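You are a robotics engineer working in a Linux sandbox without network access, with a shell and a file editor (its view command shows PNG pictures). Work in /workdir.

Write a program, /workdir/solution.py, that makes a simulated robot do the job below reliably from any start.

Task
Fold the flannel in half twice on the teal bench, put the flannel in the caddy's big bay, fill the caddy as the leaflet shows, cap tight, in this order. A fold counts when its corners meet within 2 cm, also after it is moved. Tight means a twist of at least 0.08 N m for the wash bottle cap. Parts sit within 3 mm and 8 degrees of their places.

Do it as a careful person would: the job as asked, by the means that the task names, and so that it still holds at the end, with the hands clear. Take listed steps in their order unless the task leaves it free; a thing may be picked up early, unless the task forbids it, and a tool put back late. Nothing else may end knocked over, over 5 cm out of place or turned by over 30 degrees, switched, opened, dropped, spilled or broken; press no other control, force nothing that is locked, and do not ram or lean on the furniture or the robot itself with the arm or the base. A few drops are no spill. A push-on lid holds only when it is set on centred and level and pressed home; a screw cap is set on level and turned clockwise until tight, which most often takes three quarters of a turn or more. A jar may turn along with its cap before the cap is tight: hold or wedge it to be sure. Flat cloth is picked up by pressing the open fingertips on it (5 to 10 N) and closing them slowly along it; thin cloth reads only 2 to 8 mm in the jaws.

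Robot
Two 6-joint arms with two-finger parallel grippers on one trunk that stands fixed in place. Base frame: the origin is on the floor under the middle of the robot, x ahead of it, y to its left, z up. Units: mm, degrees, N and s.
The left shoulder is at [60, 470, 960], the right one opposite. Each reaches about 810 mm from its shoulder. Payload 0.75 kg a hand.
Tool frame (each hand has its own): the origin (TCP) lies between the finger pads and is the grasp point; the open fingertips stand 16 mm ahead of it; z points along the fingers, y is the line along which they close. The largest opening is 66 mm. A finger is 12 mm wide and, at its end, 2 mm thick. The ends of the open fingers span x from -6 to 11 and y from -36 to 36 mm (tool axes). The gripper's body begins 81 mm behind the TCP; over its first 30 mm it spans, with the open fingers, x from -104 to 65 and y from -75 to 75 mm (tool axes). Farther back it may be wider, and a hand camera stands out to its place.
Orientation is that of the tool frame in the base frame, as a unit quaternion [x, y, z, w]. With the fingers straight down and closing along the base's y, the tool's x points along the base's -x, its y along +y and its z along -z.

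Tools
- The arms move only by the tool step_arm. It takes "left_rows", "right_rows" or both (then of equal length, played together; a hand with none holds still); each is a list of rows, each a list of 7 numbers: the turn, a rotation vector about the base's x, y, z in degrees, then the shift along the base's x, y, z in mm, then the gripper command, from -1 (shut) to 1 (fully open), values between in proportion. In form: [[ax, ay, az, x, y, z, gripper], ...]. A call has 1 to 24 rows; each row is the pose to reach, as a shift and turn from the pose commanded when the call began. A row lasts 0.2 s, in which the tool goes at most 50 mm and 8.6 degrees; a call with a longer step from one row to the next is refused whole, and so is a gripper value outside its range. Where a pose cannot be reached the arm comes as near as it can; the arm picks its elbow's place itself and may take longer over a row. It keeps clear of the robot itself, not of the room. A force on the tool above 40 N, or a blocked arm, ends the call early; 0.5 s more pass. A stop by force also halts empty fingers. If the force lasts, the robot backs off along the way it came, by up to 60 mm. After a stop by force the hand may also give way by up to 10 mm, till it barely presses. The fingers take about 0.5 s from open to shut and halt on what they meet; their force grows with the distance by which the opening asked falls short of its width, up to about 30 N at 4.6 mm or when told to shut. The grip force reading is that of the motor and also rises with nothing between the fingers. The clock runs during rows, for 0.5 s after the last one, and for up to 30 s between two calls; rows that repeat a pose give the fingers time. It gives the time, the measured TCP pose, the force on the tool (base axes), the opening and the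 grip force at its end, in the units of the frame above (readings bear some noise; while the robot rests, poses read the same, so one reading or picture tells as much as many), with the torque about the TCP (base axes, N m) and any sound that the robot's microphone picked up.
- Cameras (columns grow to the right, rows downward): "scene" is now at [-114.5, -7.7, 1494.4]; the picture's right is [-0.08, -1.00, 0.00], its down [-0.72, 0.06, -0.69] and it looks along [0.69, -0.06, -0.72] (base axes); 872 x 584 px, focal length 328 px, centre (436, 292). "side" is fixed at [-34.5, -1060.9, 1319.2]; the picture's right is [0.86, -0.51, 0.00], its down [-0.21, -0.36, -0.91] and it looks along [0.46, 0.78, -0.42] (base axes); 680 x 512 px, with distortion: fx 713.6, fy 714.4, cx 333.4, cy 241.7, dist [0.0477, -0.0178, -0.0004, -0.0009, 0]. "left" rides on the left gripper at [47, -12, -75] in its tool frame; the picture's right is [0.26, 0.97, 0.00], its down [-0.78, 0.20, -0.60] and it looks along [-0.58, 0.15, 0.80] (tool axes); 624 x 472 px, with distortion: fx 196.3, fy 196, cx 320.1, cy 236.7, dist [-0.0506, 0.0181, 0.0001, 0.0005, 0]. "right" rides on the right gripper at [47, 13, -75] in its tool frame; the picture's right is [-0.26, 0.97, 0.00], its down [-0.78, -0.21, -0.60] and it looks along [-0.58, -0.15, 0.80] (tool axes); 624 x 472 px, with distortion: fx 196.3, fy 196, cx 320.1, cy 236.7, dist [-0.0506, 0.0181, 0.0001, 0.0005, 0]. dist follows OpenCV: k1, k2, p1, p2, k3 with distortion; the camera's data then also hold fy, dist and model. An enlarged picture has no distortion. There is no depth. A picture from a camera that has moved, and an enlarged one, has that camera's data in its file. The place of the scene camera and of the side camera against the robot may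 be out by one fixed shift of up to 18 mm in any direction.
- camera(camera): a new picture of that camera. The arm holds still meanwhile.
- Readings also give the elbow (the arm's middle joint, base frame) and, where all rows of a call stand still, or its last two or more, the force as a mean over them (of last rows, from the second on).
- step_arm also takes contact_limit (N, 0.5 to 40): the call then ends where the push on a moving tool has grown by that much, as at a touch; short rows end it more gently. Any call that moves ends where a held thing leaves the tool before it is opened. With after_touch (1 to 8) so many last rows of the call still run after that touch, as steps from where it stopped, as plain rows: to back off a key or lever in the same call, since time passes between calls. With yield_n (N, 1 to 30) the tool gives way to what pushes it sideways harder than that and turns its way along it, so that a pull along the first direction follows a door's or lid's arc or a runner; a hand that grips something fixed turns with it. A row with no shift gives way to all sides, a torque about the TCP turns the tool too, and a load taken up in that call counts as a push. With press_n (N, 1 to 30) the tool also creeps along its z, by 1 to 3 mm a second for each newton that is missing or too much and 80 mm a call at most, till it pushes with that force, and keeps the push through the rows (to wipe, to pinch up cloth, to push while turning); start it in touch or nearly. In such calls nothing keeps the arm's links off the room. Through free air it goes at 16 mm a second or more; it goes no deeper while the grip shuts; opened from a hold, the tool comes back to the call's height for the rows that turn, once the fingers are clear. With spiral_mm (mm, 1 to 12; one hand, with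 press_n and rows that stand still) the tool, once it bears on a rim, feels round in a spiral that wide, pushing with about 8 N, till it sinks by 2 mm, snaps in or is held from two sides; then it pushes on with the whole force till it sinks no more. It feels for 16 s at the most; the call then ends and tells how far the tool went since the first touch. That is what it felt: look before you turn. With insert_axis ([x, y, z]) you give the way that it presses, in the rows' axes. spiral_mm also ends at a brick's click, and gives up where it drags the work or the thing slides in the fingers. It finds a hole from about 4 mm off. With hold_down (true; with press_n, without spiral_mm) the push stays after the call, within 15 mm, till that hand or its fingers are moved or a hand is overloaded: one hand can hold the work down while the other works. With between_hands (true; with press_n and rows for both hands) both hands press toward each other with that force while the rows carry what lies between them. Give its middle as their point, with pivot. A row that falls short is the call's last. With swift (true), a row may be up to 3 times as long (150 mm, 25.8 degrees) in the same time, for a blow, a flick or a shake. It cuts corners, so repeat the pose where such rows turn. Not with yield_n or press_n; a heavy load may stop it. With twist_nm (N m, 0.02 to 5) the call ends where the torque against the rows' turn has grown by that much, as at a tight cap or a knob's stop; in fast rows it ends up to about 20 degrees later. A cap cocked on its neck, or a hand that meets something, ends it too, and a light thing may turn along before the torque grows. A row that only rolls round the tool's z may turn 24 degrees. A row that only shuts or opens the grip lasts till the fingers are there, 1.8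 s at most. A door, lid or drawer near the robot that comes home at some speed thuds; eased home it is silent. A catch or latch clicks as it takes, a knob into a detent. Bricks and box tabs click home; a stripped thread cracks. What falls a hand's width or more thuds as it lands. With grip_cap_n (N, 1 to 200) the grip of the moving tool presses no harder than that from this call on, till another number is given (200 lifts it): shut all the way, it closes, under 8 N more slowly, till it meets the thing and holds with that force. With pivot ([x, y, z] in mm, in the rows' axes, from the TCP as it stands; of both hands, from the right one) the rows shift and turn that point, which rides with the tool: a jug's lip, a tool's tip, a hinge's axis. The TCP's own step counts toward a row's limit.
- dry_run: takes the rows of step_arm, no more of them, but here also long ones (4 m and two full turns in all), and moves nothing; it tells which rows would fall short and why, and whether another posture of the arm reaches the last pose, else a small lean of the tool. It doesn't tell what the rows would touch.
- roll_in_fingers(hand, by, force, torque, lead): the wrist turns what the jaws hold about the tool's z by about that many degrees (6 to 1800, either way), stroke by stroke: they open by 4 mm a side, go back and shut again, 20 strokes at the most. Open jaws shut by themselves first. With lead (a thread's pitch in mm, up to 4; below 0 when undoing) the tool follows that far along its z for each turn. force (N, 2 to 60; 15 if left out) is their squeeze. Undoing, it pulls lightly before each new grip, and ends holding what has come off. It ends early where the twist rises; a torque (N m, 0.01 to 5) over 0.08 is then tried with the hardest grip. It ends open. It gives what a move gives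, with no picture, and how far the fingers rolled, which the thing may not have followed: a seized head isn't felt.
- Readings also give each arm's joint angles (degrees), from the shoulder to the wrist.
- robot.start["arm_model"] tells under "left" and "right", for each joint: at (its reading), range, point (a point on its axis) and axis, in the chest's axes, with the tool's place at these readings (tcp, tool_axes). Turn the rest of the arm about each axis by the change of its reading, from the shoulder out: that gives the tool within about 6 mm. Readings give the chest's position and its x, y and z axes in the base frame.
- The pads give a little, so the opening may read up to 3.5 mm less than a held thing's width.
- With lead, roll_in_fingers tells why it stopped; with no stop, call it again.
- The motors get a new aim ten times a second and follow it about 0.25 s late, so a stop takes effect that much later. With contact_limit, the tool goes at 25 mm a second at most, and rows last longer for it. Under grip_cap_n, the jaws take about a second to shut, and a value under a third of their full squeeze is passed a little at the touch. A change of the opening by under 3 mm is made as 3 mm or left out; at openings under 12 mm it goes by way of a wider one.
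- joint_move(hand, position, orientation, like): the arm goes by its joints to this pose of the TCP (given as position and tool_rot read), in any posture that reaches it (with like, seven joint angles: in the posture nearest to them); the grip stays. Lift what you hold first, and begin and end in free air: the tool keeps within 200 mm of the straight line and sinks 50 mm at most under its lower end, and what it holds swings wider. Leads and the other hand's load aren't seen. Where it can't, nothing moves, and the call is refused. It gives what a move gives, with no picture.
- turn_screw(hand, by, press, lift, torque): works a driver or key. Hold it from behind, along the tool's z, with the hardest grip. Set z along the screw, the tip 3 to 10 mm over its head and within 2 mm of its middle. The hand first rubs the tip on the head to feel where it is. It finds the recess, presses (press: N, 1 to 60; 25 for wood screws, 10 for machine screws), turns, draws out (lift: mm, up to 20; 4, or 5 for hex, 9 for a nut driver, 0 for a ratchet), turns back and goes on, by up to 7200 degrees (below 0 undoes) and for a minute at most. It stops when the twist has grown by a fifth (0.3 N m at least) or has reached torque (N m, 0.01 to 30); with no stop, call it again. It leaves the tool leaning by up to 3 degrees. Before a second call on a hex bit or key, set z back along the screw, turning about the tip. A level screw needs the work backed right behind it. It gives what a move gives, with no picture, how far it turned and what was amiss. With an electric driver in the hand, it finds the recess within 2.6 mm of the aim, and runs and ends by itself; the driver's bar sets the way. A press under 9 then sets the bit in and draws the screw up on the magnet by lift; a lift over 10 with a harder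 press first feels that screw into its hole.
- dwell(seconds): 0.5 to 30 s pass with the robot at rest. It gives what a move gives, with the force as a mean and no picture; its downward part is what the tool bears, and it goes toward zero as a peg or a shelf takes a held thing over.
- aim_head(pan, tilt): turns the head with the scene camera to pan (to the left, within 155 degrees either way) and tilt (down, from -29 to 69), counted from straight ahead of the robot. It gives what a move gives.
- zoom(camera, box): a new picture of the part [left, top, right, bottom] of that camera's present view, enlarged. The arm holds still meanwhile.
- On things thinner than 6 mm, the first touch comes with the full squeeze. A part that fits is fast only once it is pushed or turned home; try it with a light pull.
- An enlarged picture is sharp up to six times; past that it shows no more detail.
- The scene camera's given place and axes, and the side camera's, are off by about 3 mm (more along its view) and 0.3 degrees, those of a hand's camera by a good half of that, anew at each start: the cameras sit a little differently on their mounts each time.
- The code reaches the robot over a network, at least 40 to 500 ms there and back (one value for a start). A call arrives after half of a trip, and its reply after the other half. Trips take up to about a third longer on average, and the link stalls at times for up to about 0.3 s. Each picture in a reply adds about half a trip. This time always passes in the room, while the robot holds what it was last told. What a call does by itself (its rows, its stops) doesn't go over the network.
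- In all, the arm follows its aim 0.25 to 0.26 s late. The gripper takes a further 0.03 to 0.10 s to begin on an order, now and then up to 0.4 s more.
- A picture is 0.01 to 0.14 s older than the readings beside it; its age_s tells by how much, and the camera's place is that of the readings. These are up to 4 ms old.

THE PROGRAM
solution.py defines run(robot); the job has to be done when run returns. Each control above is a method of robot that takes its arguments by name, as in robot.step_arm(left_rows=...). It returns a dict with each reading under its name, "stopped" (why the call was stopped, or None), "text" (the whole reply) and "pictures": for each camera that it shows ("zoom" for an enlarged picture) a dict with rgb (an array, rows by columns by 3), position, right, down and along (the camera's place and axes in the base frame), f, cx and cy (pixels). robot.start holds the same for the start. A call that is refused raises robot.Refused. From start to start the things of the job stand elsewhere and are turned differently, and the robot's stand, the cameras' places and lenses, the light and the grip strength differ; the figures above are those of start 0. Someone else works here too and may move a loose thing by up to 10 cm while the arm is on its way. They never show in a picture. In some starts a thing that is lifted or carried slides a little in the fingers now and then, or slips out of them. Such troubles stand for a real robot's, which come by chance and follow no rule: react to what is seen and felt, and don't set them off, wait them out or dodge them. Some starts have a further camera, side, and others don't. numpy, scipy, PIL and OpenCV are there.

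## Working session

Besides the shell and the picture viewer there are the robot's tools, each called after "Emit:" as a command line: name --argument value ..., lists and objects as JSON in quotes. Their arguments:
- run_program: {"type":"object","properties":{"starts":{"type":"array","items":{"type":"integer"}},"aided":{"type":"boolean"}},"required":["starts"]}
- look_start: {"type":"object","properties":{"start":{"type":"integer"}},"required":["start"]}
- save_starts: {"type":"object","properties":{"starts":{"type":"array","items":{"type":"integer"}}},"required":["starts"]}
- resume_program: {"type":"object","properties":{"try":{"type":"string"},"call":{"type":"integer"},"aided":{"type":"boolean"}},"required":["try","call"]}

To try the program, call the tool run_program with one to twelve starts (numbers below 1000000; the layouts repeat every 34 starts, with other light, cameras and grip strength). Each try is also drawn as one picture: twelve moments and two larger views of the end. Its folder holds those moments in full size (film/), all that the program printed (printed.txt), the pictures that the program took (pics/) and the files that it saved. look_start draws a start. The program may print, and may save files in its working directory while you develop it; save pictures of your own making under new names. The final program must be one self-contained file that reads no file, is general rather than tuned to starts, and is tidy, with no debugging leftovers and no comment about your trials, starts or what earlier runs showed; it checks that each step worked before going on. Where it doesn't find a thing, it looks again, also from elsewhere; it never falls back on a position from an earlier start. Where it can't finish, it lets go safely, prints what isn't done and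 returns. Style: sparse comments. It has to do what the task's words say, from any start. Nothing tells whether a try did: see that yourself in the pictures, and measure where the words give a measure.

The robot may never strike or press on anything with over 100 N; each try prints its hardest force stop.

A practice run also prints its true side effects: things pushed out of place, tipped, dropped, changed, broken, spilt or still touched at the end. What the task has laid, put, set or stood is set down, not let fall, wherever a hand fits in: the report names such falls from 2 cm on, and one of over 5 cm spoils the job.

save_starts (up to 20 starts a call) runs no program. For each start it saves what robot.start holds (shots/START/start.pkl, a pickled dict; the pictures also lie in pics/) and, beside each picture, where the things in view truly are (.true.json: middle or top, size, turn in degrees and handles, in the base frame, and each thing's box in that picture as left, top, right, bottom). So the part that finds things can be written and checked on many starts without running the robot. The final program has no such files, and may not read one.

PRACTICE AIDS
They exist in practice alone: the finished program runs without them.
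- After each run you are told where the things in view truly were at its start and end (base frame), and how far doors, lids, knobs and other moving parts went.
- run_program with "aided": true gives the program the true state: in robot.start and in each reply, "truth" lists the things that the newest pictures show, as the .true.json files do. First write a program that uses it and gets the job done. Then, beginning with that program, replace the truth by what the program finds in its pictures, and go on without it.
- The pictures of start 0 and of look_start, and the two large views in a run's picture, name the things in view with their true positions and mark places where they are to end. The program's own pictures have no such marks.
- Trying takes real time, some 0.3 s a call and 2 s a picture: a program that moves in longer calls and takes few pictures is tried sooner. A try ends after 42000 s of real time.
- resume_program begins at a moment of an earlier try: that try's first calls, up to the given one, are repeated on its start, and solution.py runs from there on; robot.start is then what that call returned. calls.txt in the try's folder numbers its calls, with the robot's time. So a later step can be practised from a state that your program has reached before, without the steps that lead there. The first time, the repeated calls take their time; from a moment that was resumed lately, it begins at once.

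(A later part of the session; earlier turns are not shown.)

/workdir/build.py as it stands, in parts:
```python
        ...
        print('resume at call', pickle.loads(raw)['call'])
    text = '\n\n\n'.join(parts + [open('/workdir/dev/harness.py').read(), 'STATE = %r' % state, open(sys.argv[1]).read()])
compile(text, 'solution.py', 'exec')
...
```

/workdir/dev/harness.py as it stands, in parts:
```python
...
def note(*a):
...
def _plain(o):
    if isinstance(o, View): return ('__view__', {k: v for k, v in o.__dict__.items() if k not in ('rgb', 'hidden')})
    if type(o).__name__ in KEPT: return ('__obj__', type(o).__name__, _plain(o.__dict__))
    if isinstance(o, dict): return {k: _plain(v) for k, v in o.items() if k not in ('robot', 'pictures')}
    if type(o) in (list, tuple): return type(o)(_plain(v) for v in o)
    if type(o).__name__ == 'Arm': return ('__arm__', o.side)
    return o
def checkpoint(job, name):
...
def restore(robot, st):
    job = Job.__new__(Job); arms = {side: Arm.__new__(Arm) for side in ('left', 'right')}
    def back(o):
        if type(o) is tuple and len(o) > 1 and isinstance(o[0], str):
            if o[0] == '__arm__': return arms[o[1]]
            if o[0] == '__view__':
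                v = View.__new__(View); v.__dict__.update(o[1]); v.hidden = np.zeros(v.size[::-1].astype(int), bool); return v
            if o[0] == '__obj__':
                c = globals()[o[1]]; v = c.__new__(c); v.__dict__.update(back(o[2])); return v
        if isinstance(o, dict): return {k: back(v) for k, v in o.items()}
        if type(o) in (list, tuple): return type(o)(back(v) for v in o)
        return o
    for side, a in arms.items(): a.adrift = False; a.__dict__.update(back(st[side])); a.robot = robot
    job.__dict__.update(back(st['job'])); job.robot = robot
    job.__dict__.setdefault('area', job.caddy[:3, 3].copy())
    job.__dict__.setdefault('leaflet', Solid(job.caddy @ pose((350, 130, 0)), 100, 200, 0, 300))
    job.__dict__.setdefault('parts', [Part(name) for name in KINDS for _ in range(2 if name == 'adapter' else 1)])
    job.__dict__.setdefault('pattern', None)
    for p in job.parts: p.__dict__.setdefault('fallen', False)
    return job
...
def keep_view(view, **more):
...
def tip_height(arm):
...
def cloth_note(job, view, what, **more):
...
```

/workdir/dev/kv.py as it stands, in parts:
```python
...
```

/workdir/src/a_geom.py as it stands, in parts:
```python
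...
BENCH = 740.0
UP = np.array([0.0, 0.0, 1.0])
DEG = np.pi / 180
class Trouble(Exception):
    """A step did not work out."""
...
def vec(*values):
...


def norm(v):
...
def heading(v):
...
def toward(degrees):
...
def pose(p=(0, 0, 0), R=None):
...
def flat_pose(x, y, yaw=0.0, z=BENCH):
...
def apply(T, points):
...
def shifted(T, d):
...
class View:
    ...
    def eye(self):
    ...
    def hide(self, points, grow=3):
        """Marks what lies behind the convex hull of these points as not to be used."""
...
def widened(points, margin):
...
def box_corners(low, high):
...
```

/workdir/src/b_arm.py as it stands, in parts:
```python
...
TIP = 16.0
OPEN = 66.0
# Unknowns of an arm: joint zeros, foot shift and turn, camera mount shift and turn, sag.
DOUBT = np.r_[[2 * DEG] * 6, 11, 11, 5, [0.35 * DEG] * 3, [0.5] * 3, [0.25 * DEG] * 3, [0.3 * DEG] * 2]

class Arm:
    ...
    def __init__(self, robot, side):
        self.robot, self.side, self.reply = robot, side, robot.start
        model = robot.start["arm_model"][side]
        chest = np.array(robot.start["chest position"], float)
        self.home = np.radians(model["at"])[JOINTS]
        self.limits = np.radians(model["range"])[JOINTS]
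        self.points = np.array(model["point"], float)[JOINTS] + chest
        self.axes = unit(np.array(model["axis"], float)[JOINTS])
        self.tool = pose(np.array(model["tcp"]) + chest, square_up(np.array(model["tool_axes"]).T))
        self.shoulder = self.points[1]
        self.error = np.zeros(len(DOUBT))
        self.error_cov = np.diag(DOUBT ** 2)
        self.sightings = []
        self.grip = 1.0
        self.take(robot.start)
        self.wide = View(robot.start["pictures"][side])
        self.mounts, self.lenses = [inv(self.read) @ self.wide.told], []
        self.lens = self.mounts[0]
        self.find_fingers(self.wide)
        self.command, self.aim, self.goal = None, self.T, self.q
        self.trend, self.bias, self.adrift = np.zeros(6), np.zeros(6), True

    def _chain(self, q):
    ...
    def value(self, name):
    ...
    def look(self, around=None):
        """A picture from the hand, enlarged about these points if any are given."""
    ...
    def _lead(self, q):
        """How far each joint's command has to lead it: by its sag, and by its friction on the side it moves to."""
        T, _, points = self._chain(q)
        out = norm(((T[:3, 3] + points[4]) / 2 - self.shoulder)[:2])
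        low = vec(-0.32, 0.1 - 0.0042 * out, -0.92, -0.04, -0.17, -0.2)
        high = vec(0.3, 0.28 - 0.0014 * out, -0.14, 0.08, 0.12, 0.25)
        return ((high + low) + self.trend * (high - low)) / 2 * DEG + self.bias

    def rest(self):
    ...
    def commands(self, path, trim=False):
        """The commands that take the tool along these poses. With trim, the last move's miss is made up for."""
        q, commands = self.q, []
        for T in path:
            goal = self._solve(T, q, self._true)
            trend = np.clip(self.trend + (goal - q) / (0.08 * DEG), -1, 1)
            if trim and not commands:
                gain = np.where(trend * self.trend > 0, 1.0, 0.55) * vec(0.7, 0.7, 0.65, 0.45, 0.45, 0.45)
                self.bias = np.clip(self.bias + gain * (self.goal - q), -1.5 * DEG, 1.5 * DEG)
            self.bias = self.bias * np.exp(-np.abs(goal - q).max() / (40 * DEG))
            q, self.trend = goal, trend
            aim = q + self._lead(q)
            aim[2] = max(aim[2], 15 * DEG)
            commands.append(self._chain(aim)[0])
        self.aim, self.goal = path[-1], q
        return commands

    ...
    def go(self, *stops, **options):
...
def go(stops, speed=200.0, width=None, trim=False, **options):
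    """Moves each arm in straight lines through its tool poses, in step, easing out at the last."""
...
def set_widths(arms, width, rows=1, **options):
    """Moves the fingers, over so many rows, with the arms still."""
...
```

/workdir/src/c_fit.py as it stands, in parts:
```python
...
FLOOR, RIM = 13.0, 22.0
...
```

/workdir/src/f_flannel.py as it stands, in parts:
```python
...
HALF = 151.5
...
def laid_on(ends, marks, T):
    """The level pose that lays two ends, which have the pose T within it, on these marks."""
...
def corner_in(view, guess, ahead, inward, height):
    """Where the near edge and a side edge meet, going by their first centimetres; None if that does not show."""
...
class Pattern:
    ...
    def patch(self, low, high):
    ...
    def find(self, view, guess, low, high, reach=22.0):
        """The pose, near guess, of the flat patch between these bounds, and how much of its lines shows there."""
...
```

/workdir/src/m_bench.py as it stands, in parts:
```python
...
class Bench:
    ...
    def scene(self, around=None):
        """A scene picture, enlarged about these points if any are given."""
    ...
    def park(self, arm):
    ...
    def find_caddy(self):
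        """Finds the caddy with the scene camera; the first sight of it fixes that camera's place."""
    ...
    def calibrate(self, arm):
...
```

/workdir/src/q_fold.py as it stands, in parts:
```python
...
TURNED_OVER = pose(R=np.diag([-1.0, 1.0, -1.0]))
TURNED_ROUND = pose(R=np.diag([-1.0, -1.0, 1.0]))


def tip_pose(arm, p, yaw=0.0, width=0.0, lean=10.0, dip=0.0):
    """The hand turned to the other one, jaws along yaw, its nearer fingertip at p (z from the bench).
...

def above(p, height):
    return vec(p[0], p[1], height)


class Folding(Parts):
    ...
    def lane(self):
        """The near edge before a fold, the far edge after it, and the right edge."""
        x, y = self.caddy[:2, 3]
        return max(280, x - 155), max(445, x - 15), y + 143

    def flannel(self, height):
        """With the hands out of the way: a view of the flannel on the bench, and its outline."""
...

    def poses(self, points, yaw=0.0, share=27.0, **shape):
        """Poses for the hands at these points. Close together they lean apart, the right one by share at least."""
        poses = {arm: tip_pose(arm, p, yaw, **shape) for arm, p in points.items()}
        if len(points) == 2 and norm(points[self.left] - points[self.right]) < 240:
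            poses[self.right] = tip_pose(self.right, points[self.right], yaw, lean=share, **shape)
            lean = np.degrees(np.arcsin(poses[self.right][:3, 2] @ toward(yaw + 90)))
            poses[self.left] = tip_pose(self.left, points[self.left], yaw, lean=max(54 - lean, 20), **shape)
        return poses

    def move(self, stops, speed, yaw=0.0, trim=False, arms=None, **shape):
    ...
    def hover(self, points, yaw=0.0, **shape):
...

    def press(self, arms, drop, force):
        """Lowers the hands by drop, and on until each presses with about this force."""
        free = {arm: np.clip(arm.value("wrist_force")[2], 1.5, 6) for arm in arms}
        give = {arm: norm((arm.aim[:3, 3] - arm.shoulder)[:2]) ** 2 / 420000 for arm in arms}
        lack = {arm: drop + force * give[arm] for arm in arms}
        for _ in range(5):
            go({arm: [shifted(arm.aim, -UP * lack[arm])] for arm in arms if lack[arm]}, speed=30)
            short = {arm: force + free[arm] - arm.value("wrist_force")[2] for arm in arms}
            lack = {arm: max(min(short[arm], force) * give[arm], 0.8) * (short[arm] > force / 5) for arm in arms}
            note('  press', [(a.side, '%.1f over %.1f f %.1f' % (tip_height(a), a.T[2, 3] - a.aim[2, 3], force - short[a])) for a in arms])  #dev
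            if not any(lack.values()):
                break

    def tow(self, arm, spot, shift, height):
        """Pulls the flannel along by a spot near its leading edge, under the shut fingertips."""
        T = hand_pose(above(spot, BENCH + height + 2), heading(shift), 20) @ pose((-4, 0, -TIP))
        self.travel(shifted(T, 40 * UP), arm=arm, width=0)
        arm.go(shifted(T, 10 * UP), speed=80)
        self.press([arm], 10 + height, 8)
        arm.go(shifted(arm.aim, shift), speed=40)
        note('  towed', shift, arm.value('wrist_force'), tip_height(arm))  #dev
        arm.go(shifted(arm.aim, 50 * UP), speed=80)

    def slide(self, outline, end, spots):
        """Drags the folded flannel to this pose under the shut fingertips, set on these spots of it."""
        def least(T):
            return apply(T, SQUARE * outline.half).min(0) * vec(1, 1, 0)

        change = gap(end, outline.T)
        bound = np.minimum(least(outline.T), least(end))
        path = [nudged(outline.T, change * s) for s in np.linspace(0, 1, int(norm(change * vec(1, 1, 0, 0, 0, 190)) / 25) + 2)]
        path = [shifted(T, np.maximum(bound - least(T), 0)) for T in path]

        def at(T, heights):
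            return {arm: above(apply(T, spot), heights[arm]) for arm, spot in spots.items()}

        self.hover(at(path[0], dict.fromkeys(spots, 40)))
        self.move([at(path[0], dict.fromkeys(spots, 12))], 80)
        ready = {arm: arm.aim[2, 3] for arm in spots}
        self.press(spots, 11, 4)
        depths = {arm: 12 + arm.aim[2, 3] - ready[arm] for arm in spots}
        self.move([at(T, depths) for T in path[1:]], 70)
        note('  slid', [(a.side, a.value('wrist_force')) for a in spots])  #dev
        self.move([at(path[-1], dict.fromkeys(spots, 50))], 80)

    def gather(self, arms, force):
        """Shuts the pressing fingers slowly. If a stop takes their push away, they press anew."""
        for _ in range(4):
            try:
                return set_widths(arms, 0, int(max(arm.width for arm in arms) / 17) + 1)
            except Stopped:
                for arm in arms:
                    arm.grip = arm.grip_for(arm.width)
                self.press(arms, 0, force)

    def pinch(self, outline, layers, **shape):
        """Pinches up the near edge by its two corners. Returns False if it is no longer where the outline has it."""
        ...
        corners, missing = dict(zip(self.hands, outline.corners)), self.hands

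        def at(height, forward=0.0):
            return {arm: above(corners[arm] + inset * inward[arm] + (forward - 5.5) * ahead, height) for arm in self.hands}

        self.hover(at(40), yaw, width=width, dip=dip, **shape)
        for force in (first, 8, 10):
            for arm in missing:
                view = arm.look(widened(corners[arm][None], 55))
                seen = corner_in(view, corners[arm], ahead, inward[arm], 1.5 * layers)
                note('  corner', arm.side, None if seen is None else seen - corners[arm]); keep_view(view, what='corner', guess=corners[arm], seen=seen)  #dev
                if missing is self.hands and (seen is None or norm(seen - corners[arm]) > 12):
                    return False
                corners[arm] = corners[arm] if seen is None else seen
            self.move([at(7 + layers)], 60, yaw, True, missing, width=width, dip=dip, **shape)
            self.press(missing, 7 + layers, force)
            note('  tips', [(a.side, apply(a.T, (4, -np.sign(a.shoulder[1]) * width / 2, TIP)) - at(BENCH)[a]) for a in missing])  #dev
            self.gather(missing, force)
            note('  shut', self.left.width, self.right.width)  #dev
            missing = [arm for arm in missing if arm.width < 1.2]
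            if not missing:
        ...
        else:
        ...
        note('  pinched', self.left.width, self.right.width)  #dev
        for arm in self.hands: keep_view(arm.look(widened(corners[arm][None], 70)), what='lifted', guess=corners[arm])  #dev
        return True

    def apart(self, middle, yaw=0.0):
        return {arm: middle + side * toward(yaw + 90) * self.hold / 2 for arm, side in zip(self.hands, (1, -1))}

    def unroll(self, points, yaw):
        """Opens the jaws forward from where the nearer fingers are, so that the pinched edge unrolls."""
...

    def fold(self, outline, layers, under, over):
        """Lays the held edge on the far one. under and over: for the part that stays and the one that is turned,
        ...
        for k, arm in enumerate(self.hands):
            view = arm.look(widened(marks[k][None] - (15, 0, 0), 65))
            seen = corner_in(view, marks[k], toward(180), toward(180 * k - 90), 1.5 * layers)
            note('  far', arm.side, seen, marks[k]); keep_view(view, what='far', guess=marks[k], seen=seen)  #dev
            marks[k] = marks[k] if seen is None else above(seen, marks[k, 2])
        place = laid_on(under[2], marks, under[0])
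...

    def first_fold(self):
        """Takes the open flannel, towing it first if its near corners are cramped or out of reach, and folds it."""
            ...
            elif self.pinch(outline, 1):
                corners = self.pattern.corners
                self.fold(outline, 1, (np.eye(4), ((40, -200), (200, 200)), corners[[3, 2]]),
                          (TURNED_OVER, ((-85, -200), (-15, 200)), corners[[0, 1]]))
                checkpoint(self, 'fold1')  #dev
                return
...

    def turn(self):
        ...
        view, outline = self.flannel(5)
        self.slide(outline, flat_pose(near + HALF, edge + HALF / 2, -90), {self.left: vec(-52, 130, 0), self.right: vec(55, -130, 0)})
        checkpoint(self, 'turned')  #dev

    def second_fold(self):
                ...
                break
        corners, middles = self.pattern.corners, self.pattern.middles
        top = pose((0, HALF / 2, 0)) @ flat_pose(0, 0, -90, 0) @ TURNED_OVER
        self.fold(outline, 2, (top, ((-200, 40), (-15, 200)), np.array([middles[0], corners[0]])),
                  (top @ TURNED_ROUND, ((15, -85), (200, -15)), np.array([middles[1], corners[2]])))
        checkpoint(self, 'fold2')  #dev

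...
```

```bash
cd /workdir; python3 - <<'EOF'
p='/workdir/src/b_arm.py'; s=open(p).read()
s=s.replace('''OPEN = 66.0
''','''OPEN = 66.0
STIFFNESS = vec(250e3, 500e3, 400e3, 60e3, 150e3, 20e3)
''')
s=s.replace("        self.grip = 1.0\n","        self.grip, self.push = 1.0, 0.0\n")
s=s.replace('''        """How far each joint's command has to lead it: by its sag, and by its friction on the side it moves to."""
        T, _, points = self._chain(q)''','''        """How far each joint's command has to lead it: by its sag, by its friction on the side it moves to,
        and by what it gives under the tool's downward push."""
        T, J, points = self._chain(q)''')
s=s.replace("/ 2 * DEG + self.bias\n","/ 2 * DEG + self.bias - self.push * J[2] / STIFFNESS\n")
s=s.replace("        self.trend, self.bias, self.adrift = np.zeros(6), np.zeros(6), True\n        self.command, self.aim, self.goal = self._chain","        self.trend, self.bias, self.push, self.adrift = np.zeros(6), np.zeros(6), 0.0, True\n        self.command, self.aim, self.goal = self._chain")
s=s.replace('''        q, commands = self.q, []
''','''        q, commands = self.q, []
        if path[-1][2, 3] > self.aim[2, 3] + 8:
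            self.push = 0.0
''')
open(p,'w').write(s)
p='/workdir/dev/harness.py'; s=open(p).read()
s=s.replace("a.adrift = False; a.__dict__","a.adrift = False; a.push = 0.0; a.__dict__")
open(p,'w').write(s)
p='/workdir/src/q_fold.py'; s=open(p).read()
old=s[s.index('    def press(self'):s.index('    def tow(self')]
new='''    def press(self, arms, drop, force):
        """Lowers the hands by drop and presses down with about this force, until they are raised again."""
        free = {arm: np.clip(arm.value("wrist_force")[2], 1.5, 6) for arm in arms}
        more = dict.fromkeys(arms, force)
        for lower in (drop, 0, 0, 0, 0):
            for arm in more:
                arm.push += more[arm]
            go({arm: [shifted(arm.aim, -UP * lower)] for arm in more}, speed=30)
            short = {arm: force + free[arm] - arm.value("wrist_force")[2] for arm in more}
            note('  press', [(a.side, '%.1f push %.1f f %.1f' % (tip_height(a), a.push, force - short[a]), a.value('wrist_force')[:2]) for a in more])  #dev
            more = {arm: max(min(short[arm], force), (580 / norm((arm.aim[:3, 3] - arm.shoulder)[:2])) ** 2)
                    for arm in more if short[arm] > force / 5}
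            if not more:
                break

'''
s=s.replace(old,new)
s=s.replace('''        ready = {arm: arm.aim[2, 3] for arm in spots}
        self.press(spots, 11, 4)
        depths = {arm: 12 + arm.aim[2, 3] - ready[arm] for arm in spots}
        self.move([at(T, depths) for T in path[1:]], 70)
''','''        self.press(spots, 11, 5)
        self.move([at(T, 1) for T in path[1:]], 70)
''')
s=s.replace('''        def at(T, heights):
            return {arm: above(apply(T, spot), heights[arm]) for arm, spot in spots.items()}
''','''        def at(T, height):
            return {arm: above(apply(T, spot), height) for arm, spot in spots.items()}
''')
s=re.sub(r'dict\.fromkeys\(spots, (\d+)\)',r'\1',s) if (re:=__import__('re')) else s
s=s.replace('''    def gather(self''','''    def corner(self, arm, guess, ahead, inward, layers):
        view = arm.look(widened(guess[None], 65))
        view.hide(apply(self.caddy, box_corners((-165, -103, 0), (165, 103, RIM))), 6)
        seen = corner_in(view, guess, ahead, inward, 1.5 * layers)
        note('  corner', arm.side, seen if seen is None else (seen[:2], (seen - guess)[:2])); keep_view(view, what='corner', guess=guess, seen=seen)  #dev
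        return seen

    def gather(self''')
s=s.replace('''                view = arm.look(widened(corners[arm][None], 55))
                seen = corner_in(view, corners[arm], ahead, inward[arm], 1.5 * layers)
                note('  corner', arm.side, None if seen is None else seen - corners[arm]); keep_view(view, what='corner', guess=corners[arm], seen=seen)  #dev
''','''                seen = self.corner(arm, corners[arm], ahead, inward[arm], layers)
''')
s=s.replace('''            view = arm.look(widened(marks[k][None] - (15, 0, 0), 65))
            seen = corner_in(view, marks[k], toward(180), toward(180 * k - 90), 1.5 * layers)
            note('  far', arm.side, seen, marks[k]); keep_view(view, what='far', guess=marks[k], seen=seen)  #dev
''','''            seen = self.corner(arm, marks[k], toward(180), toward(180 * k - 90), layers)
''')
s=s.replace('''        for arm in self.hands: keep_view(arm.look(widened(corners[arm][None], 70)), what='lifted', guess=corners[arm])  #dev
''','''        for arm in self.hands: self.corner(arm, corners[arm], ahead, inward[arm], layers)  #dev
        self.dev_at = at  #dev
''')
open(p,'w').write(s)
p='/workdir/dev/harness.py'; s=open(p).read()
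s=s.replace("if k not in ('robot', 'pictures')}","if k not in ('robot', 'pictures', 'dev_at')}")
open(p,'w').write(s)
EOF
cat > exp/f2.py <<'EOF'
def experiment(job):
    for share in (10, 27, 10, 27, 10, 18):
        note('=== share', share)
        view, outline = job.flannel(5)
        if not job.pinch(outline, 2, share=share): continue
        cloth_note(job, view, 'lifted')
        at, yaw = job.dev_at, outline.yaw
        job.move([at(14, 20), at(5, 18)], 50, yaw, share=share)
        set_widths(job.hands, 40, 3)
        job.move([at(40, -5)], 60, yaw, width=40, share=share)
EOF
./build.py exp/f2.py runs/044_start24/ck_turned.pkl
```

```text
resume at call 83
2033 lines
```

Emit:
resume_program --try "044_start24" --call 83 --aided true

```text
start 24: the program ran to its end; ended at 329 s after 101 calls; force stops 0; side effects: polishing cloth is still touched; picture: runs/045_start24/film.png
truly, at the start (base frame, mm): flannel middle [406.0, 283.0, 741.0], its own corners [[210.0, 385.0, 741.0], [301.0, 98.0, 741.0], [592.0, 184.0, 741.0], [501.0, 472.0, 743.0]], 100% lying open; teal bench top [520.0, 80.0, 740.0], turned -90.0 degrees; caddy's big bay top [451.0, -70.0, 748.0], turned -90.0 degrees; velvet record brush middle [486.0, -302.0, 758.0], turned -178.0 degrees; record wash bottle middle [569.0, -226.0, 780.0], turned 74.0 degrees; record weight middle [655.0, -370.0, 758.0], turned -44.0 degrees; spindle adapter middle [381.0, -317.0, 749.0], turned 168.0 degrees; spindle adapter middle [318.0, -422.0, 749.0], turned -52.0 degrees; stylus brush middle [253.0, -250.0, 760.0], turned -116.0 degrees; wash bottle cap middle [305.0, -262.0, 749.0], turned 152.0 degrees; record care caddy middle [385.0, -70.0, 761.0], turned -90.0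 degrees; leaflet middle [716.0, 76.0, 873.0], turned -98.0 degrees; brush stand middle [495.0, -235.0, 749.0], turned 180.0 degrees
truly, at the end (base frame, mm): flannel middle [386.0, 140.0, 743.0], its own corners [[542.0, 80.0, 750.0], [261.0, 65.0, 756.0], [260.0, 66.0, 752.0], [541.0, 79.0, 742.0]], 51% lying open; teal bench top [520.0, 80.0, 740.0], turned -90.0 degrees; caddy's big bay top [451.0, -70.0, 748.0], turned -90.0 degrees; velvet record brush middle [486.0, -302.0, 758.0], turned -178.0 degrees; record wash bottle middle [569.0, -226.0, 780.0], turned 74.0 degrees; record weight middle [655.0, -370.0, 758.0], turned -44.0 degrees; spindle adapter middle [381.0, -317.0, 749.0], turned 168.0 degrees; spindle adapter middle [318.0, -422.0, 749.0], turned -52.0 degrees; stylus brush middle [253.0, -250.0, 760.0], turned -116.0 degrees; wash bottle cap middle [305.0, -262.0, 749.0], turned 152.0 degrees; record care caddy middle [385.0, -70.0, 761.0], turned -90.0 degrees; brush stand middle [495.0, -235.0, 749.0], turned 180.0 degrees; leaflet middle [716.0, 76.0, 873.0], turned -98.0 degrees
e "solution.py", line 1807, in pinch
    raise Trouble("the flannel could not be pinched up")
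<run_path>.Trouble: the flannel could not be pinched up
```

```bash
cd /workdir; cat > dev/nt.sh <<'EOF'
#!/bin/bash
# nt.sh RUN_start [grep -v pattern]
d=$(ls -d /workdir/runs/$(printf %03d ${1%_*})_start${1#*_})
cat $d/notes.txt | sed 's/^\[\([0-9]*\) [0-9]*s\] */\1 /; s/array(//g; s/[(),]//g; s/  */ /g' | tr -d "'" | grep -Ev "${2:-^zzz}" | grep -Ev '^ |^$' | cut -c1-190
EOF
chmod +x dev/nt.sh; dev/nt.sh 45_24 'tips|outline|TRUE flannel'; cd dev;  python3 kv.py 45_24 6 220 corner
```

```text
83 === share 10
91 corner left [274.2 217.5] [-0.5 -1.01]
92 corner right [289.28 68.39] [ 1.58 -2.12]
94 press [left -0.9 push 7.0 f 10.4 [-3.8 7.7] right -2.3 push 7.0 f 7.9 [-2. -6.4]]
95 STOP stopped in row 2 right hand: the held thing left the tool; the commanded pose is now the measured one
96 press [left -0.2 push 7.0 f 1.5 [ 1.1 -0.1] right -0.5 push 7.0 f -1.1 [0.4 3.6]]
97 press [left -0.4 push 12.5 f 3.0 [ 0.9 -0.7] right -0.8 push 14.0 f 4.2 [0.5 1.5]]
98 press [left -0.7 push 16.5 f 5.5 [-0.1 -1.7] right -0.8 push 16.8 f 7.0 [-3.1 -7.3]]
99 press [left -0.7 push 19.3 f 3.0 [ 1.6 -2. ]]
100 press [left -0.8 push 23.3 f 3.2 [ 2.5 -0.3]]
101 shut 2.80 3.70
102 pinched 2.50 1.60
103 corner left None
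104 corner right [282.47 71.49] [-6.82 3.1 ]
104 TRUE lifted [[579 99 9] [311 76 43] [286 81 20] [577 94 2]] top 55.00 AB 9 DC 34 max 294
107 === share 27
117 corner left [265.36 208.09] [-7.34 -8.42]
118 corner right [283.25 68.57] [ 0.54 -7.94]
120 press [left -0.8 push 7.0 f 10.8 [-5. 8.8] right -2.6 push 7.0 f 7.1 [-5.1 -9.4]]
121 shut 3.70 3.40
122 pinched 3.40 3.40
123 corner left [287.23 196.37] [ 21.86 -11.73]
124 corner right [309.21 77.68] [25.96 9.12]
124 TRUE lifted [[562 105 10] [307 79 65] [303 96 44] [561 102 2]] top 65.00 AB 9 DC 27 max 263
127 === share 10
135 corner left [249.43 203.04] [-11.27 -10.47]
136 corner right [266.67 71.44] [ -0.04 -12.07]
138 press [left 7.0 push 7.0 f -1.4 [-2.3 2.9] right -1.2 push 7.0 f 0.3 [-0.1 1.4]]
139 press [left 6.3 push 14.0 f -0.7 [-2.5 2.2] right -2.0 push 13.7 f 5.0 [-1.8 -6.3]]
140 press [left 6.3 push 21.0 f 0.6 [-1.5 2.1] right -2.1 push 15.7 f 5.6 [-1.6 -7.5]]
141 press [left 6.3 push 27.4 f -1.3 [-1.2 2.5] right -2.0 push 17.1 f -2.0 [-1.6 -4.1]]
142 press [left 6.3 push 34.4 f -1.3 [-1.6 2.1] right -2.1 push 24.1 f 0.8 [2.5 2.8]]
143 shut 1.90 4.00
144 pinched 1.90 3.70
145 corner left [272.66 189.78] [ 23.22 -13.25]
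146 corner right [292.72 80.38] [26.06 8.93]
146 TRUE lifted [[545 87 10] [293 77 70] [289 85 66] [544 86 2]] top 79.00 AB 8 DC 10 max 263
149 === share 27
157 corner left [237.47 204.48] [-13.23 -8.03]
158 corner right [249.62 69.18] [-6.09 -3.33]
160 press [left 24.4 push 7.0 f -0.6 [ 1.2 -0.1] right 4.8 push 7.0 f 1.1 [-0.8 -1.2]]
161 press [left 24.3 push 14.0 f 0.2 [ 0.8 -0.4] right 4.7 push 12.9 f 1.1 [-1. -2.4]]
162 press [left 24.1 push 20.8 f -0.4 [ 1. -1.5] right 4.6 push 18.8 f 1.0 [-1.1 -2.4]]
163 press [left 24.0 push 27.8 f -1.4 [ 0.7 -0.2] right 4.5 push 24.8 f -0.5 [-0.8 -1.9]]
164 press [left 24.0 push 34.8 f -1.3 [1.4 0.8] right 4.4 push 31.8 f -0.2 [-0.5 -2.6]]
165 shut 0.00 1.90
167 corner left [238.24 206.2 ] [0.77 1.72]
169 press [left 30.4 push 8.0 f 0.7 [-0.1 0.3]]
170 press [left 29.6 push 15.3 f -1.5 [ 0. -0.9]]
171 press [left 27.6 push 23.3 f -1.4 [-0.5 -0.5]]
172 press [left 25.1 push 31.3 f -2.1 [-0.7 1.5]]
173 press [left 24.8 push 39.3 f -2.3 [ 0.2 -1.1]]
174 shut 0.00 1.90
176 corner left [238.4 205.78] [ 0.16 -0.42]
178 press [left 31.9 push 10.0 f -1.7 [ 0.3 -1.3]]
179 press [left 29.6 push 20.0 f -1.2 [ 0.6 -1.1]]
180 press [left 27.0 push 30.0 f -3.3 [-0.7 -0.6]]
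181 press [left 25.2 push 40.0 f -1.3 [ 0.9 -1.1]]
182 press [left 24.1 push 50.0 f -1.3 [-0.7 -0.7]]
183 shut 0.00 1.90
184 Traceback most recent call last:
<run_path>.Trouble: the flannel could not be pinched up
184 END wall 340.07 cpu 4.15
13
```

View /workdir/tmp/a.png

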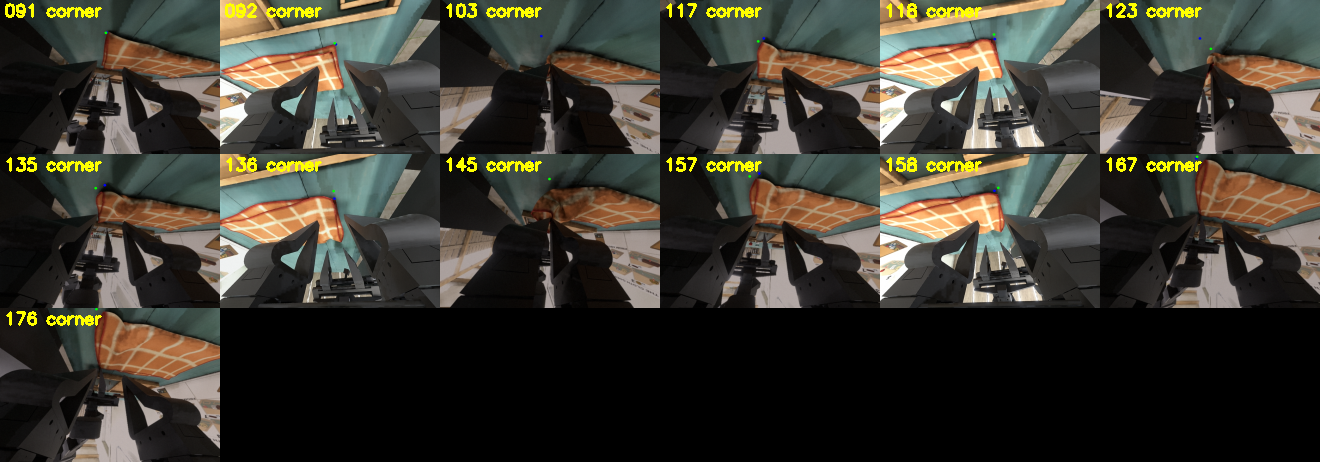

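```bash
cd /workdir; ls -t exp | head -30 | tr '\n' ' '; ls runs | grep -E '^02[3-6]' | tr '\n' ' '; tail -32 runs/025_*/solution.py 2>/dev/null | cut -c1-230; cat runs/025_*/notes.txt | cut -c1-200 | head -40
```

```text
f2.py f1.py h1.py q7.py q6.py q5.py q4.py q3.py q2.py q1.py p3.py cal.py p2.py p1.py c10.py c9.py c8.py common.py c7.py c6.py c5.py c4.py c3.py c2.py c1.py e1.py e3.py e2.py 023_start9 024_start9 025_start9 026_start9 exec(open('/workdir/exp/common.py').read())
def reach_pose(arm, p, facing, least=25):
    T = tip_pose(arm, p, facing, least, p[2]); c = apply(T, PAD); ax = np.cross(toward(arm.bearing(p)), UP)
    for l in range(0, 60):
        R = rot(ax * l * DEG) @ T[:3, :3]; U = pose(c - R @ PAD, R)
        if arm.stretch(U) < -4: break
    return U
def experiment(job):
    L, R = job.left, job.right
    W, out, side, force, rows = 46, 6, 14, 7, 3
    A, D, C, B = cloth_truth(job); u, v = vec(1, 0, 0), vec(0, 1, 0)
    nr, nl = sorted(sorted(job.outline, key=lambda p: p[0])[:2], key=lambda p: p[1])
    c = W / 2 - out; pl, pr = nl + u * c - v * side, nr + u * c + v * (side + 5); span = norm((pl - pr)[:2])
    T = both(job, at(pl, 50), at(pr, 50)); R.go(T[R], width=W); L.swing(T[L], width=W)
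    T = both(job, at(pl, 12), at(pr, 12)); go({a: [dipped(T[a], u, 4, W)] for a in T}, speed=80)
    press([L, R], force); shut([L, R], rows)
    def run(stops, **kw):
        r = go({L: [reach_pose(L, m + v * span / 2, -90) for m in stops], R: [reach_pose(R, m - v * span / 2, 90) for m in stops]}, **kw)
        note('run', r, L.width, R.width, tips(L), tips(R), tilt_of(L.T))
    m = at((pl + pr) / 2, 0)
    run([m + vec(10, 0, 40)], speed=60); L.look(CLOSE); R.look(CLOSE); cloth_truth(job)
    b = at(apply(job.caddy, BAY), 0); off = vec(-20, 50, 0)
    run([m + vec(70, 0, 110), m + vec(110, 0, 170), b + off + vec(70, 0, 170)], speed=100); cloth_truth(job); job.robot.camera(camera='side')
    run([b + off + vec(75, 0, 135), b + off + vec(40, 0, 90), b + off + vec(-10, 0, 50), b + off + vec(-48, 0, 28)], speed=70); cloth_truth(job)
    set_widths([L, R], 20); set_widths([L, R], 40); run([b + off + vec(-48, 0, 90)]); job.park(L); cloth_truth(job); note(b, job.outline)
    checkpoint(job, 'laid')
    p = job.outline.mean(0) + vec(10, -35, 0); shift = at(b - job.outline.mean(0), 0)
    def P(p, h): return tip_pose(R, p, 90, h=h)
    R.go(P(p, 70), width=60); R.go(P(p, 17), speed=60)
    R.go(P(p, 2), speed=30); note(tips(R), R.value('wrist_force'))
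    R.go(P(p + shift, 2), speed=50); R.go(P(p + shift, 90)); job.park(R); cloth_truth(job); note(b, job.outline)
    checkpoint(job, 'bay')
[132 234s] cloth [[454, -23, 1], [449, -11, 14], [439, -7, 14], [447, -14, 1]] top 31.00 open 0.27
[136 245s] press [('left', '-0.9 4.0 1.0 f 6.0'), ('right', '-1.8 5.8 1.8 f 5.2')]
[137 246s] press [('left', '-1.1 4.0 0.1 f 8.0'), ('right', '-1.9 5.8 0.1 f 4.9')]
[138 253s] shut [('left', 11.7, 22.4), ('right', 6.3, 5.7)]
[139 255s] run None 4.30 4.90 [323.25 111.22  41.1 ] [322.96  -3.73  41.3 ] 154.98
[142 255s] cloth [[435, -23, 1], [428, -14, 14], [416, -18, 14], [428, -17, 1]] top 72.00 open 0.20
[143 262s] run None 4.30 4.90 [546.04 -19.21 167.35] [ 545.79 -132.56  169.45] 141.12
[144 262s] cloth [[565, -169, 51], [570, -153, 59], [574, -155, 74], [558, -153, 50]] top 199.00 open 0.08
[146 268s] run None 4.30 4.90 [432.09 -19.21  32.12] [ 432.72 -133.74   30.52] 154.82
[147 268s] cloth [[543, -173, 9], [540, -155, 22], [529, -158, 22], [539, -154, 10]] top 61.00 open 0.22
[150 273s] run None 40.30 39.80 [429.88 -18.02  90.53] [ 429.71 -135.5    90.96] 155.14
[153 279s] cloth [[544, -173, 9], [541, -155, 22], [530, -158, 22], [540, -154, 10]] top 48.00 open 0.25
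[153 279s] [ 499.85 -127.01    0.  ] [[ 544.35 -173.01  749.  ]
 [ 550.35  -26.01  788.  ]
 [ 407.35  -11.01  781.  ]
 [ 406.35 -155.01  772.  ]]
[153 279s] CHECKPOINT laid
[156 285s] [ 490.4  -125.7     8.32] [-0.3  0.   8.3]
[161 295s] cloth [[566, -199, 9], [564, -181, 21], [552, -185, 21], [562, -180, 10]] top 36.00 open 0.27
[161 295s] [ 499.85 -127.01    0.  ] [[ 566.35 -199.01  749.  ]
 [ 568.35  -44.01  776.  ]
 [ 425.35  -35.01  762.  ]
 [ 418.35 -181.01  761.  ]]
[161 295s] CHECKPOINT bay
[161 295s] END wall 173.24 cpu 1.01
```

```bash
cd /workdir; python3 - <<'EOF'
p='/workdir/src/q_fold.py'; s=open(p).read()
old=s[s.index('    def gather(self'):s.index('    def apart(self')]
new='''    def gather(self, arms):
        """Shuts the pressing fingers slowly. Returns False if a stop cut that short."""
        try:
            set_widths(arms, 0, int(arms[0].width / 13) + 1)
        except Stopped:
            return False
        return True

    def pinch(self, outline, layers):
        """Pinches up the near edge, with all its layers, by its two corners.
        Returns False if it is no longer where the outline has it."""
        (width, inset, dip, force), yaw = PINCHES[layers], outline.yaw
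        ahead, inward = toward(yaw), {self.left: toward(yaw - 90), self.right: toward(yaw + 90)}
        corners, missing = dict(zip(self.hands, outline.corners)), self.hands

        def at(height, forward=0.0):
            return {arm: above(corners[arm] + inset * inward[arm] + (forward - 5.5) * ahead, height) for arm in self.hands}

        def left_behind(arm):
            seen = self.corner(arm, corners[arm], ahead, inward[arm], layers)
            return seen is not None and (seen - corners[arm]) @ (ahead + inward[arm]) < 20

        self.hover(at(40), yaw, width=width, dip=dip)
        for attempt in range(4):
            for arm in missing:
                seen = self.corner(arm, corners[arm], ahead, inward[arm], layers)
                if not attempt and (seen is None or norm(seen - corners[arm]) > 16):
                    return False
                corners[arm] = corners[arm] if seen is None else seen
            self.move([at(7 + layers)], 60, yaw, True, missing, width=width, dip=dip)
            self.press(missing, 7 + layers, force + attempt)
            note('  tips', [(a.side, apply(a.T, (4, -np.sign(a.shoulder[1]) * width / 2, TIP)) - at(BENCH)[a]) for a in missing])  #dev
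            if self.gather(missing):
                note('  shut', self.left.width, self.right.width)  #dev
                self.move([at(35, width / 2 + 8)], 60, yaw)
                missing = [arm for arm in self.hands if arm.width < 1.1 * min(layers, 2) or layers > 1 and left_behind(arm)]
                note('  pinched', self.left.width, self.right.width, [a.side for a in missing])  #dev
                if not missing:
                    self.hold = norm(at(0)[self.left] - at(0)[self.right])
                    return True
                self.move([at(4 + 2 * layers, width / 2 + 8)], 50, yaw)
            set_widths(missing, width, 2)
            self.move([at(40)], 60, yaw, False, missing, width=width, dip=dip)
        raise Trouble("the flannel could not be pinched up")

'''
s=s.replace(old,new)
s=s.replace('''TURNED_ROUND = pose(R=np.diag([-1.0, -1.0, 1.0]))
''','''TURNED_ROUND = pose(R=np.diag([-1.0, -1.0, 1.0]))
# For so many layers: the jaws' opening, how far in from the side they pinch, their forward tilt, and their push.
PINCHES = {1: (36, 9, 1, 5), 2: (48, 14, 3, 7), 4: (46, 14, 4, 7)}
''')
s=s.replace("share=27.0","share=20.0")
s=s.replace("return max(280, x - 155), max(445, x - 15), y + 143","return max(292, x - 155), max(450, x - 10), y + 143")
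s=s.replace("flat_pose(near + HALF, edge + HALF / 2, -90)","flat_pose(near + HALF, edge + HALF / 2, -94)")
old=s[s.index('    def fold(self'):s.index('    def first_fold(self')]
new='''    def far_corners(self, marks, layers):
        """The far corners of the part that lies on the bench, as the hands see them near these marks."""
        seen = [self.corner(arm, mark, toward(180), toward(way), layers) for arm, mark, way in zip(self.hands, marks, (-90, 90))]
        return np.array([mark if p is None else p for mark, p in zip(marks, seen)])

    def fold(self, outline, layers, turned, patch, ends):
        """Lays the held edge on the far one. turned: the pose of the pattern on the turned part if all were exact;
        patch: the bounds of a piece of it that will lie flat; ends: its left and right end."""
        pattern, (_, far, edge) = self.pattern, self.lane
        track, low, bite = edge + outline.half[1] - 3, 7 + 4 * layers, PINCHES[layers][0] + 2
        self.move([self.apart(vec(far - back, track, height)) for back, height in ((190, 85), (238, 100))], 90)
        self.move([self.apart(vec(far - 150, track, 92))], 80)
        marks = self.far_corners(above(apply(flat_pose(far - HALF, track) @ turned, ends), BENCH), layers)
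        yaw, goal = heading(marks[0] - marks[1]) - 90, marks.mean(0)
        stops = [self.apart(above(goal - toward(yaw) * (bite + back), height), yaw) for back, height in ((42, 55), (19, 26), (11, low))]
        self.move(stops, 70, yaw)
        points, lying = stops[-1], UP * (5 * layers)
        T = laid_on(ends, marks - 11 * toward(yaw) + lying, turned) @ turned
        for left in (2, 1, 0):
            view = self.scene(widened(np.r_[marks, marks - (HALF, 0, 0)], 30))
            found, score = pattern.find(view, T, *patch)
            T = found if score > 0.45 else T
            cloth_note(self, view, 'over', marks=marks, ends=apply(T, ends), lines=apply(found, pattern.patch(*patch)))  #dev
            marks = self.far_corners(marks, layers)
            misses = (marks - apply(T, ends)) * vec(1, 1, 0)
            note('  over', score, apply(T, ends)[:, :2].round(1).tolist(), misses[:, :2].round(1).tolist())  #dev
            if np.abs(misses @ toward(yaw)).max() < 2.5 and abs(misses.mean(0) @ toward(yaw + 90)) < 2.5 or not left:
                break
            points = {arm: points[arm] + toward(yaw) * (miss @ toward(yaw)) + toward(yaw + 90) * (misses.mean(0) @ toward(yaw + 90))
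                      for arm, miss in zip(self.hands, misses)}
            T = laid_on(ends, marks + lying, turned) @ turned
            self.move([points], 40, yaw)
        checkpoint(self, 'over%d' % layers)  #dev
        self.unroll(points, yaw)
        points = {arm: points[arm] + toward(yaw) * ((mark - points[arm]) @ toward(yaw) - 7) for arm, mark in zip(self.hands, marks)}
        self.move([points], 50, yaw, width=44, dip=8)
        self.press(self.hands, low - 2 * layers, 4)
        self.move([{arm: above(p, 50) for arm, p in points.items()}], 80, yaw, width=44, dip=8)

'''
s=s.replace(old,new)
s=s.replace('''                corners = self.pattern.corners
                self.fold(outline, 1, (np.eye(4), ((40, -200), (200, 200)), corners[[3, 2]]),
                          (TURNED_OVER, ((-85, -200), (-15, 200)), corners[[0, 1]]))
''','''                self.fold(outline, 1, TURNED_OVER, ((-85, -200), (-15, 200)), self.pattern.corners[:2])
''')
s=s.replace('''        corners, middles = self.pattern.corners, self.pattern.middles
        top = pose((0, HALF / 2, 0)) @ flat_pose(0, 0, -90, 0) @ TURNED_OVER
        self.fold(outline, 2, (top, ((-200, 40), (-15, 200)), np.array([middles[0], corners[0]])),
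                  (top @ TURNED_ROUND, ((15, -85), (200, -15)), np.array([middles[1], corners[2]])))
''','''        turned = flat_pose(0, HALF / 2, -90, 0) @ TURNED_OVER @ TURNED_ROUND
        self.fold(outline, 2, turned, ((15, -85), (200, -15)), np.array([self.pattern.middles[1], self.pattern.corners[2]]))
''')
s=s.replace('''def above(p, height):
    return vec(p[0], p[1], height)''','''def above(p, height):
    return np.asarray(p) * (1, 1, 0) + height * UP''')
open(p,'w').write(s)
EOF
cat > exp/f3.py <<'EOF'
def experiment(job):
    if job.caddy is None:
        job.find_caddy()
        for arm in job.hands: job.calibrate(arm); job.park(arm)
        checkpoint(job, 'cal')
    job.first_fold(); job.turn(); job.second_fold()
    job.flannel(8)
EOF
cat exp/cal.py; ./build.py exp/f3.py runs/028_start14/ck_cal.pkl
```

```text
def experiment(job):
    job.survey()
    for arm in (job.right, job.left):
        job.calibrate(arm); job.park(arm)
    checkpoint(job, 'cal')
    c = job.caddy[:3, 3]
    keep_view(job.scene(c + box_corners((-215, -480, 0), (300, -80, 40))), caddy=job.caddy, what='parts')
    keep_view(job.scene(c + box_corners((-215, 100, 0), (260, 560, 0))), caddy=job.caddy, what='cloth')
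resume at call 31
2025 lines
```

Emit:
resume_program --try "028_start14" --call 31 --aided true

```text
start 14: the program ran to its end; ended at 267 s after 101 calls; force stops 0; side effects: none; picture: runs/046_start14/film.png
truly, at the start (base frame, mm): flannel middle [460.0, 183.0, 741.0], its own corners [[253.0, 264.0, 741.0], [375.0, -12.0, 741.0], [655.0, 105.0, 744.0], [534.0, 381.0, 743.0]], 100% lying open; teal bench top [570.0, -20.0, 740.0], turned -90.0 degrees; caddy's big bay top [501.0, -170.0, 748.0], turned -90.0 degrees; velvet record brush middle [311.0, -475.0, 758.0], turned -177.0 degrees; record wash bottle middle [419.0, -541.0, 780.0], turned 42.0 degrees; record weight middle [484.0, -365.0, 758.0], turned -95.0 degrees; spindle adapter middle [546.0, -468.0, 749.0], turned 155.0 degrees; spindle adapter middle [284.0, -338.0, 749.0], turned -162.0 degrees; stylus brush middle [744.0, -343.0, 760.0], turned -31.0 degrees; wash bottle cap middle [661.0, -367.0, 749.0], turned 115.0 degrees; record care caddy middle [435.0, -170.0, 761.0], turned -90.0 degrees; brush stand middle [545.0, -335.0, 749.0], turned -180.0 degrees
truly, at the end (base frame, mm): flannel middle [400.0, 30.0, 745.0], its own corners [[467.0, -57.0, 747.0], [446.0, -40.0, 753.0], [438.0, -54.0, 754.0], [468.0, -55.0, 742.0]], 28% lying open; teal bench top [570.0, -20.0, 740.0], turned -90.0 degrees; caddy's big bay top [501.0, -170.0, 748.0], turned -90.0 degrees; velvet record brush middle [311.0, -475.0, 758.0], turned -177.0 degrees; record wash bottle middle [419.0, -541.0, 780.0], turned 42.0 degrees; record weight middle [484.0, -365.0, 758.0], turned -95.0 degrees; spindle adapter middle [546.0, -468.0, 749.0], turned 155.0 degrees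; spindle adapter middle [284.0, -338.0, 749.0], turned -162.0 degrees; stylus brush middle [744.0, -343.0, 760.0], turned -31.0 degrees; wash bottle cap middle [661.0, -367.0, 749.0], turned 115.0 degrees; brush stand middle [545.0, -335.0, 749.0], turned -180.0 degrees; record care caddy middle [435.0, -170.0, 761.0], turned -90.0 degrees
```

```bash
cd /workdir; dev/nt.sh 46_14 'tips|CHECK'; cd dev;  python3 kv.py 46_14 4 330 over flannel
```

```text
32 outline [[248.0 264.0] [368.0 -10.0] [638.0 101.0] [529.0 380.0]] [315.09 307.4 ] 22.44
32 TRUE flannel [[247 265 1] [369 -11 1] [649 106 4] [528 382 3]] top 7.00 AB 304 DC 303 max 432
35 press [left 1.1 push 8.0 f 9.9 [-8.2 1.6]]
36 towed [25.18 0. 0. ] [-7.2 0.6 9.4] 1.12
40 outline [[267.0 287.0] [364.0 3.0] [639.0 102.0] [557.0 376.0]] [312.71 309.47] 18.10
40 TRUE flannel [[267 289 1] [364 2 1] [649 106 4] [557 378 3]] top 13.00 AB 303 DC 303 max 424
43 corner left [269.39 289.87] [2.78 2.4 ]
44 corner right [364.48 1.98] [ 0.88 -1.49]
46 press [left 0.9 push 5.0 f 7.6 [-1.6 0. ] right -1.0 push 5.0 f 4.7 [-2.3 -3.8]]
47 shut 3.10 1.70
48 pinched 2.70 1.40 []
51 corner left [443. 275.96] [-9.1 -1.4]
52 corner right [439.79 -24.54] [-9.1 -2.8]
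54 TRUE over [[394 280 11] [380 -12 14] [442 -25 1] [440 275 3]] top 32.00 AB 47 DC 65 max 309
55 corner left [443. 275.26] [-0. -0.7]
56 corner right [438.39 -25.24] [-1.4 -0.7]
56 over 0.81 [[429.1 278.4] [430.7 -20.8]] [[13.9 -3.1] [7.7 -4.5]]
58 TRUE over [[407 274 10] [384 -14 12] [443 -25 1] [440 276 2]] top 31.00 AB 34 DC 61 max 301
59 corner left [442.3 275.26] [-0.7 -0. ]
60 corner right [441.89 -25.94] [ 3.5 -0.7]
60 over 0.80 [[439.7 273.4] [431.6 -25.7]] [[2.6 1.9] [10.2 -0.3]]
62 TRUE over [[409 275 10] [394 -15 12] [451 -23 1] [439 277 2]] top 31.00 AB 31 DC 59 max 301
63 corner left [442.3 275.96] [-0. 0.7]
64 corner right [449.59 -24.54] [7.7 1.4]
64 over 0.81 [[441.8 273.4] [439.7 -25.7]] [[0.5 2.6] [9.9 1.2]]
67 press [left 2.4 push 4.0 f 5.8 [-1.6 1.1] right 0.0 push 4.0 f 1.0 [-0.9 -2. ]]
68 press [right -0.2 push 7.0 f -5.4 [5.8 6.2]]
69 press [right -0.1 push 11.0 f -4.0 [2.2 2.9]]
70 press [right 0.0 push 15.0 f -3.4 [6.5 7.4]]
71 press [right -0.2 push 19.0 f -1.8 [6.4 7.8]]
77 outline [[300.0 266.0] [303.0 -34.0] [448.0 -22.0] [442.0 276.0]] [153.56 308.94] 2.01
77 TRUE flannel [[437 274 12] [442 -21 12] [452 -24 1] [438 277 2]] top 16.00 AB 10 DC 15 max 301
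81 press [left 2.2 push 5.0 f 8.9 [-1.8 0.8] right 0.6 push 5.0 f 4.5 [-7.3 -8.7]]
83 slid [left [-11.6 6.3 8.9] right [-3. -6.8 4.6]]
89 outline [[292.0 124.0] [300.0 -23.0] [603.0 -14.0] [589.0 128.0]] [310.11 157.73] 2.25
89 TRUE flannel [[598 -15 12] [304 -14 10] [302 -24 1] [601 -15 2]] top 16.00 AB 10 DC 14 max 299
92 corner left [293. 123.41] [ 1.4 -1.06]
93 corner right [302.05 -25.09] [ 2.45 -2.55]
95 press [left -0.0 push 7.0 f 6.4 [-3.2 6. ] right -1.9 push 7.0 f 4.0 [-0.5 -0.7]]
96 press [right -1.9 push 10.0 f 5.4 [-2.5 -6.3]]
97 press [right -1.9 push 11.6 f 0.9 [-0.1 -3.3]]
98 press [right -1.9 push 17.7 f -1.8 [-0.8 -2. ]]
99 press [right -1.9 push 24.7 f 3.4 [ 1.6 -0.3]]
100 shut 9.50 3.40
102 corner left None
103 corner right None
103 pinched 9.20 3.40 []
106 corner left [446.8 104.39] [ -8.4 -21.7]
107 corner right [434.96 -42.21] [-14.7 -14.7]
109 TRUE over [[436 -41 10] [374 -17 28] [375 -33 17] [437 -41 2]] top 41.00 AB 8 DC 19 max 72
110 corner left [446.1 104.39] [-0.7 -0. ]
111 corner right [436.36 -42.91] [ 1.4 -0.7]
111 over 0.64 [[418.7 116.5] [409.9 -37.0]] [[27.4 -12.1] [26.4 -6.0]]
113 TRUE over [[462 -46 10] [401 -26 27] [401 -43 16] [462 -46 2]] top 40.00 AB 8 DC 20 max 69
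114 corner left [466.4 98.09] [20.3 -6.3]
115 corner right None
115 over 0.64 [[443.1 107.2] [436.1 -46.3]] [[23.3 -9.1] [0.2 3.4]]
117 TRUE over [[461 -55 9] [399 -25 28] [399 -42 17] [462 -54 2]] top 41.00 AB 7 DC 20 max 74
118 corner left [484.6 91.09] [18.2 -7. ]
119 corner right None
119 over 0.65 [[466.5 96.2] [433.4 -53.9]] [[18.1 -5.1] [2.9 11.0]]
122 press [left 1.8 push 4.0 f 1.1 [-4.1 3.3] right 2.2 push 4.0 f 3.5 [-2.9 -3.5]]
123 press [left 1.7 push 6.9 f -5.7 [ 2.6 -1.9]]
124 press [left 1.7 push 10.9 f -3.7 [ 7.1 -3.8]]
125 press [left 1.5 push 14.9 f -2.8 [0.5 0.8]]
126 press [left 1.6 push 18.9 f -1.9 [ 2.1 -1.3]]
132 outline [[348.0 117.0] [308.0 -34.0] [458.0 -55.0] [477.0 91.0]] [153.79 159.62] -10.43
132 TRUE flannel [[461 -56 7] [440 -39 13] [432 -53 14] [462 -54 2]] top 28.00 AB 5 DC 16 max 32
132 END wall 473.96 cpu 5.78
11
```

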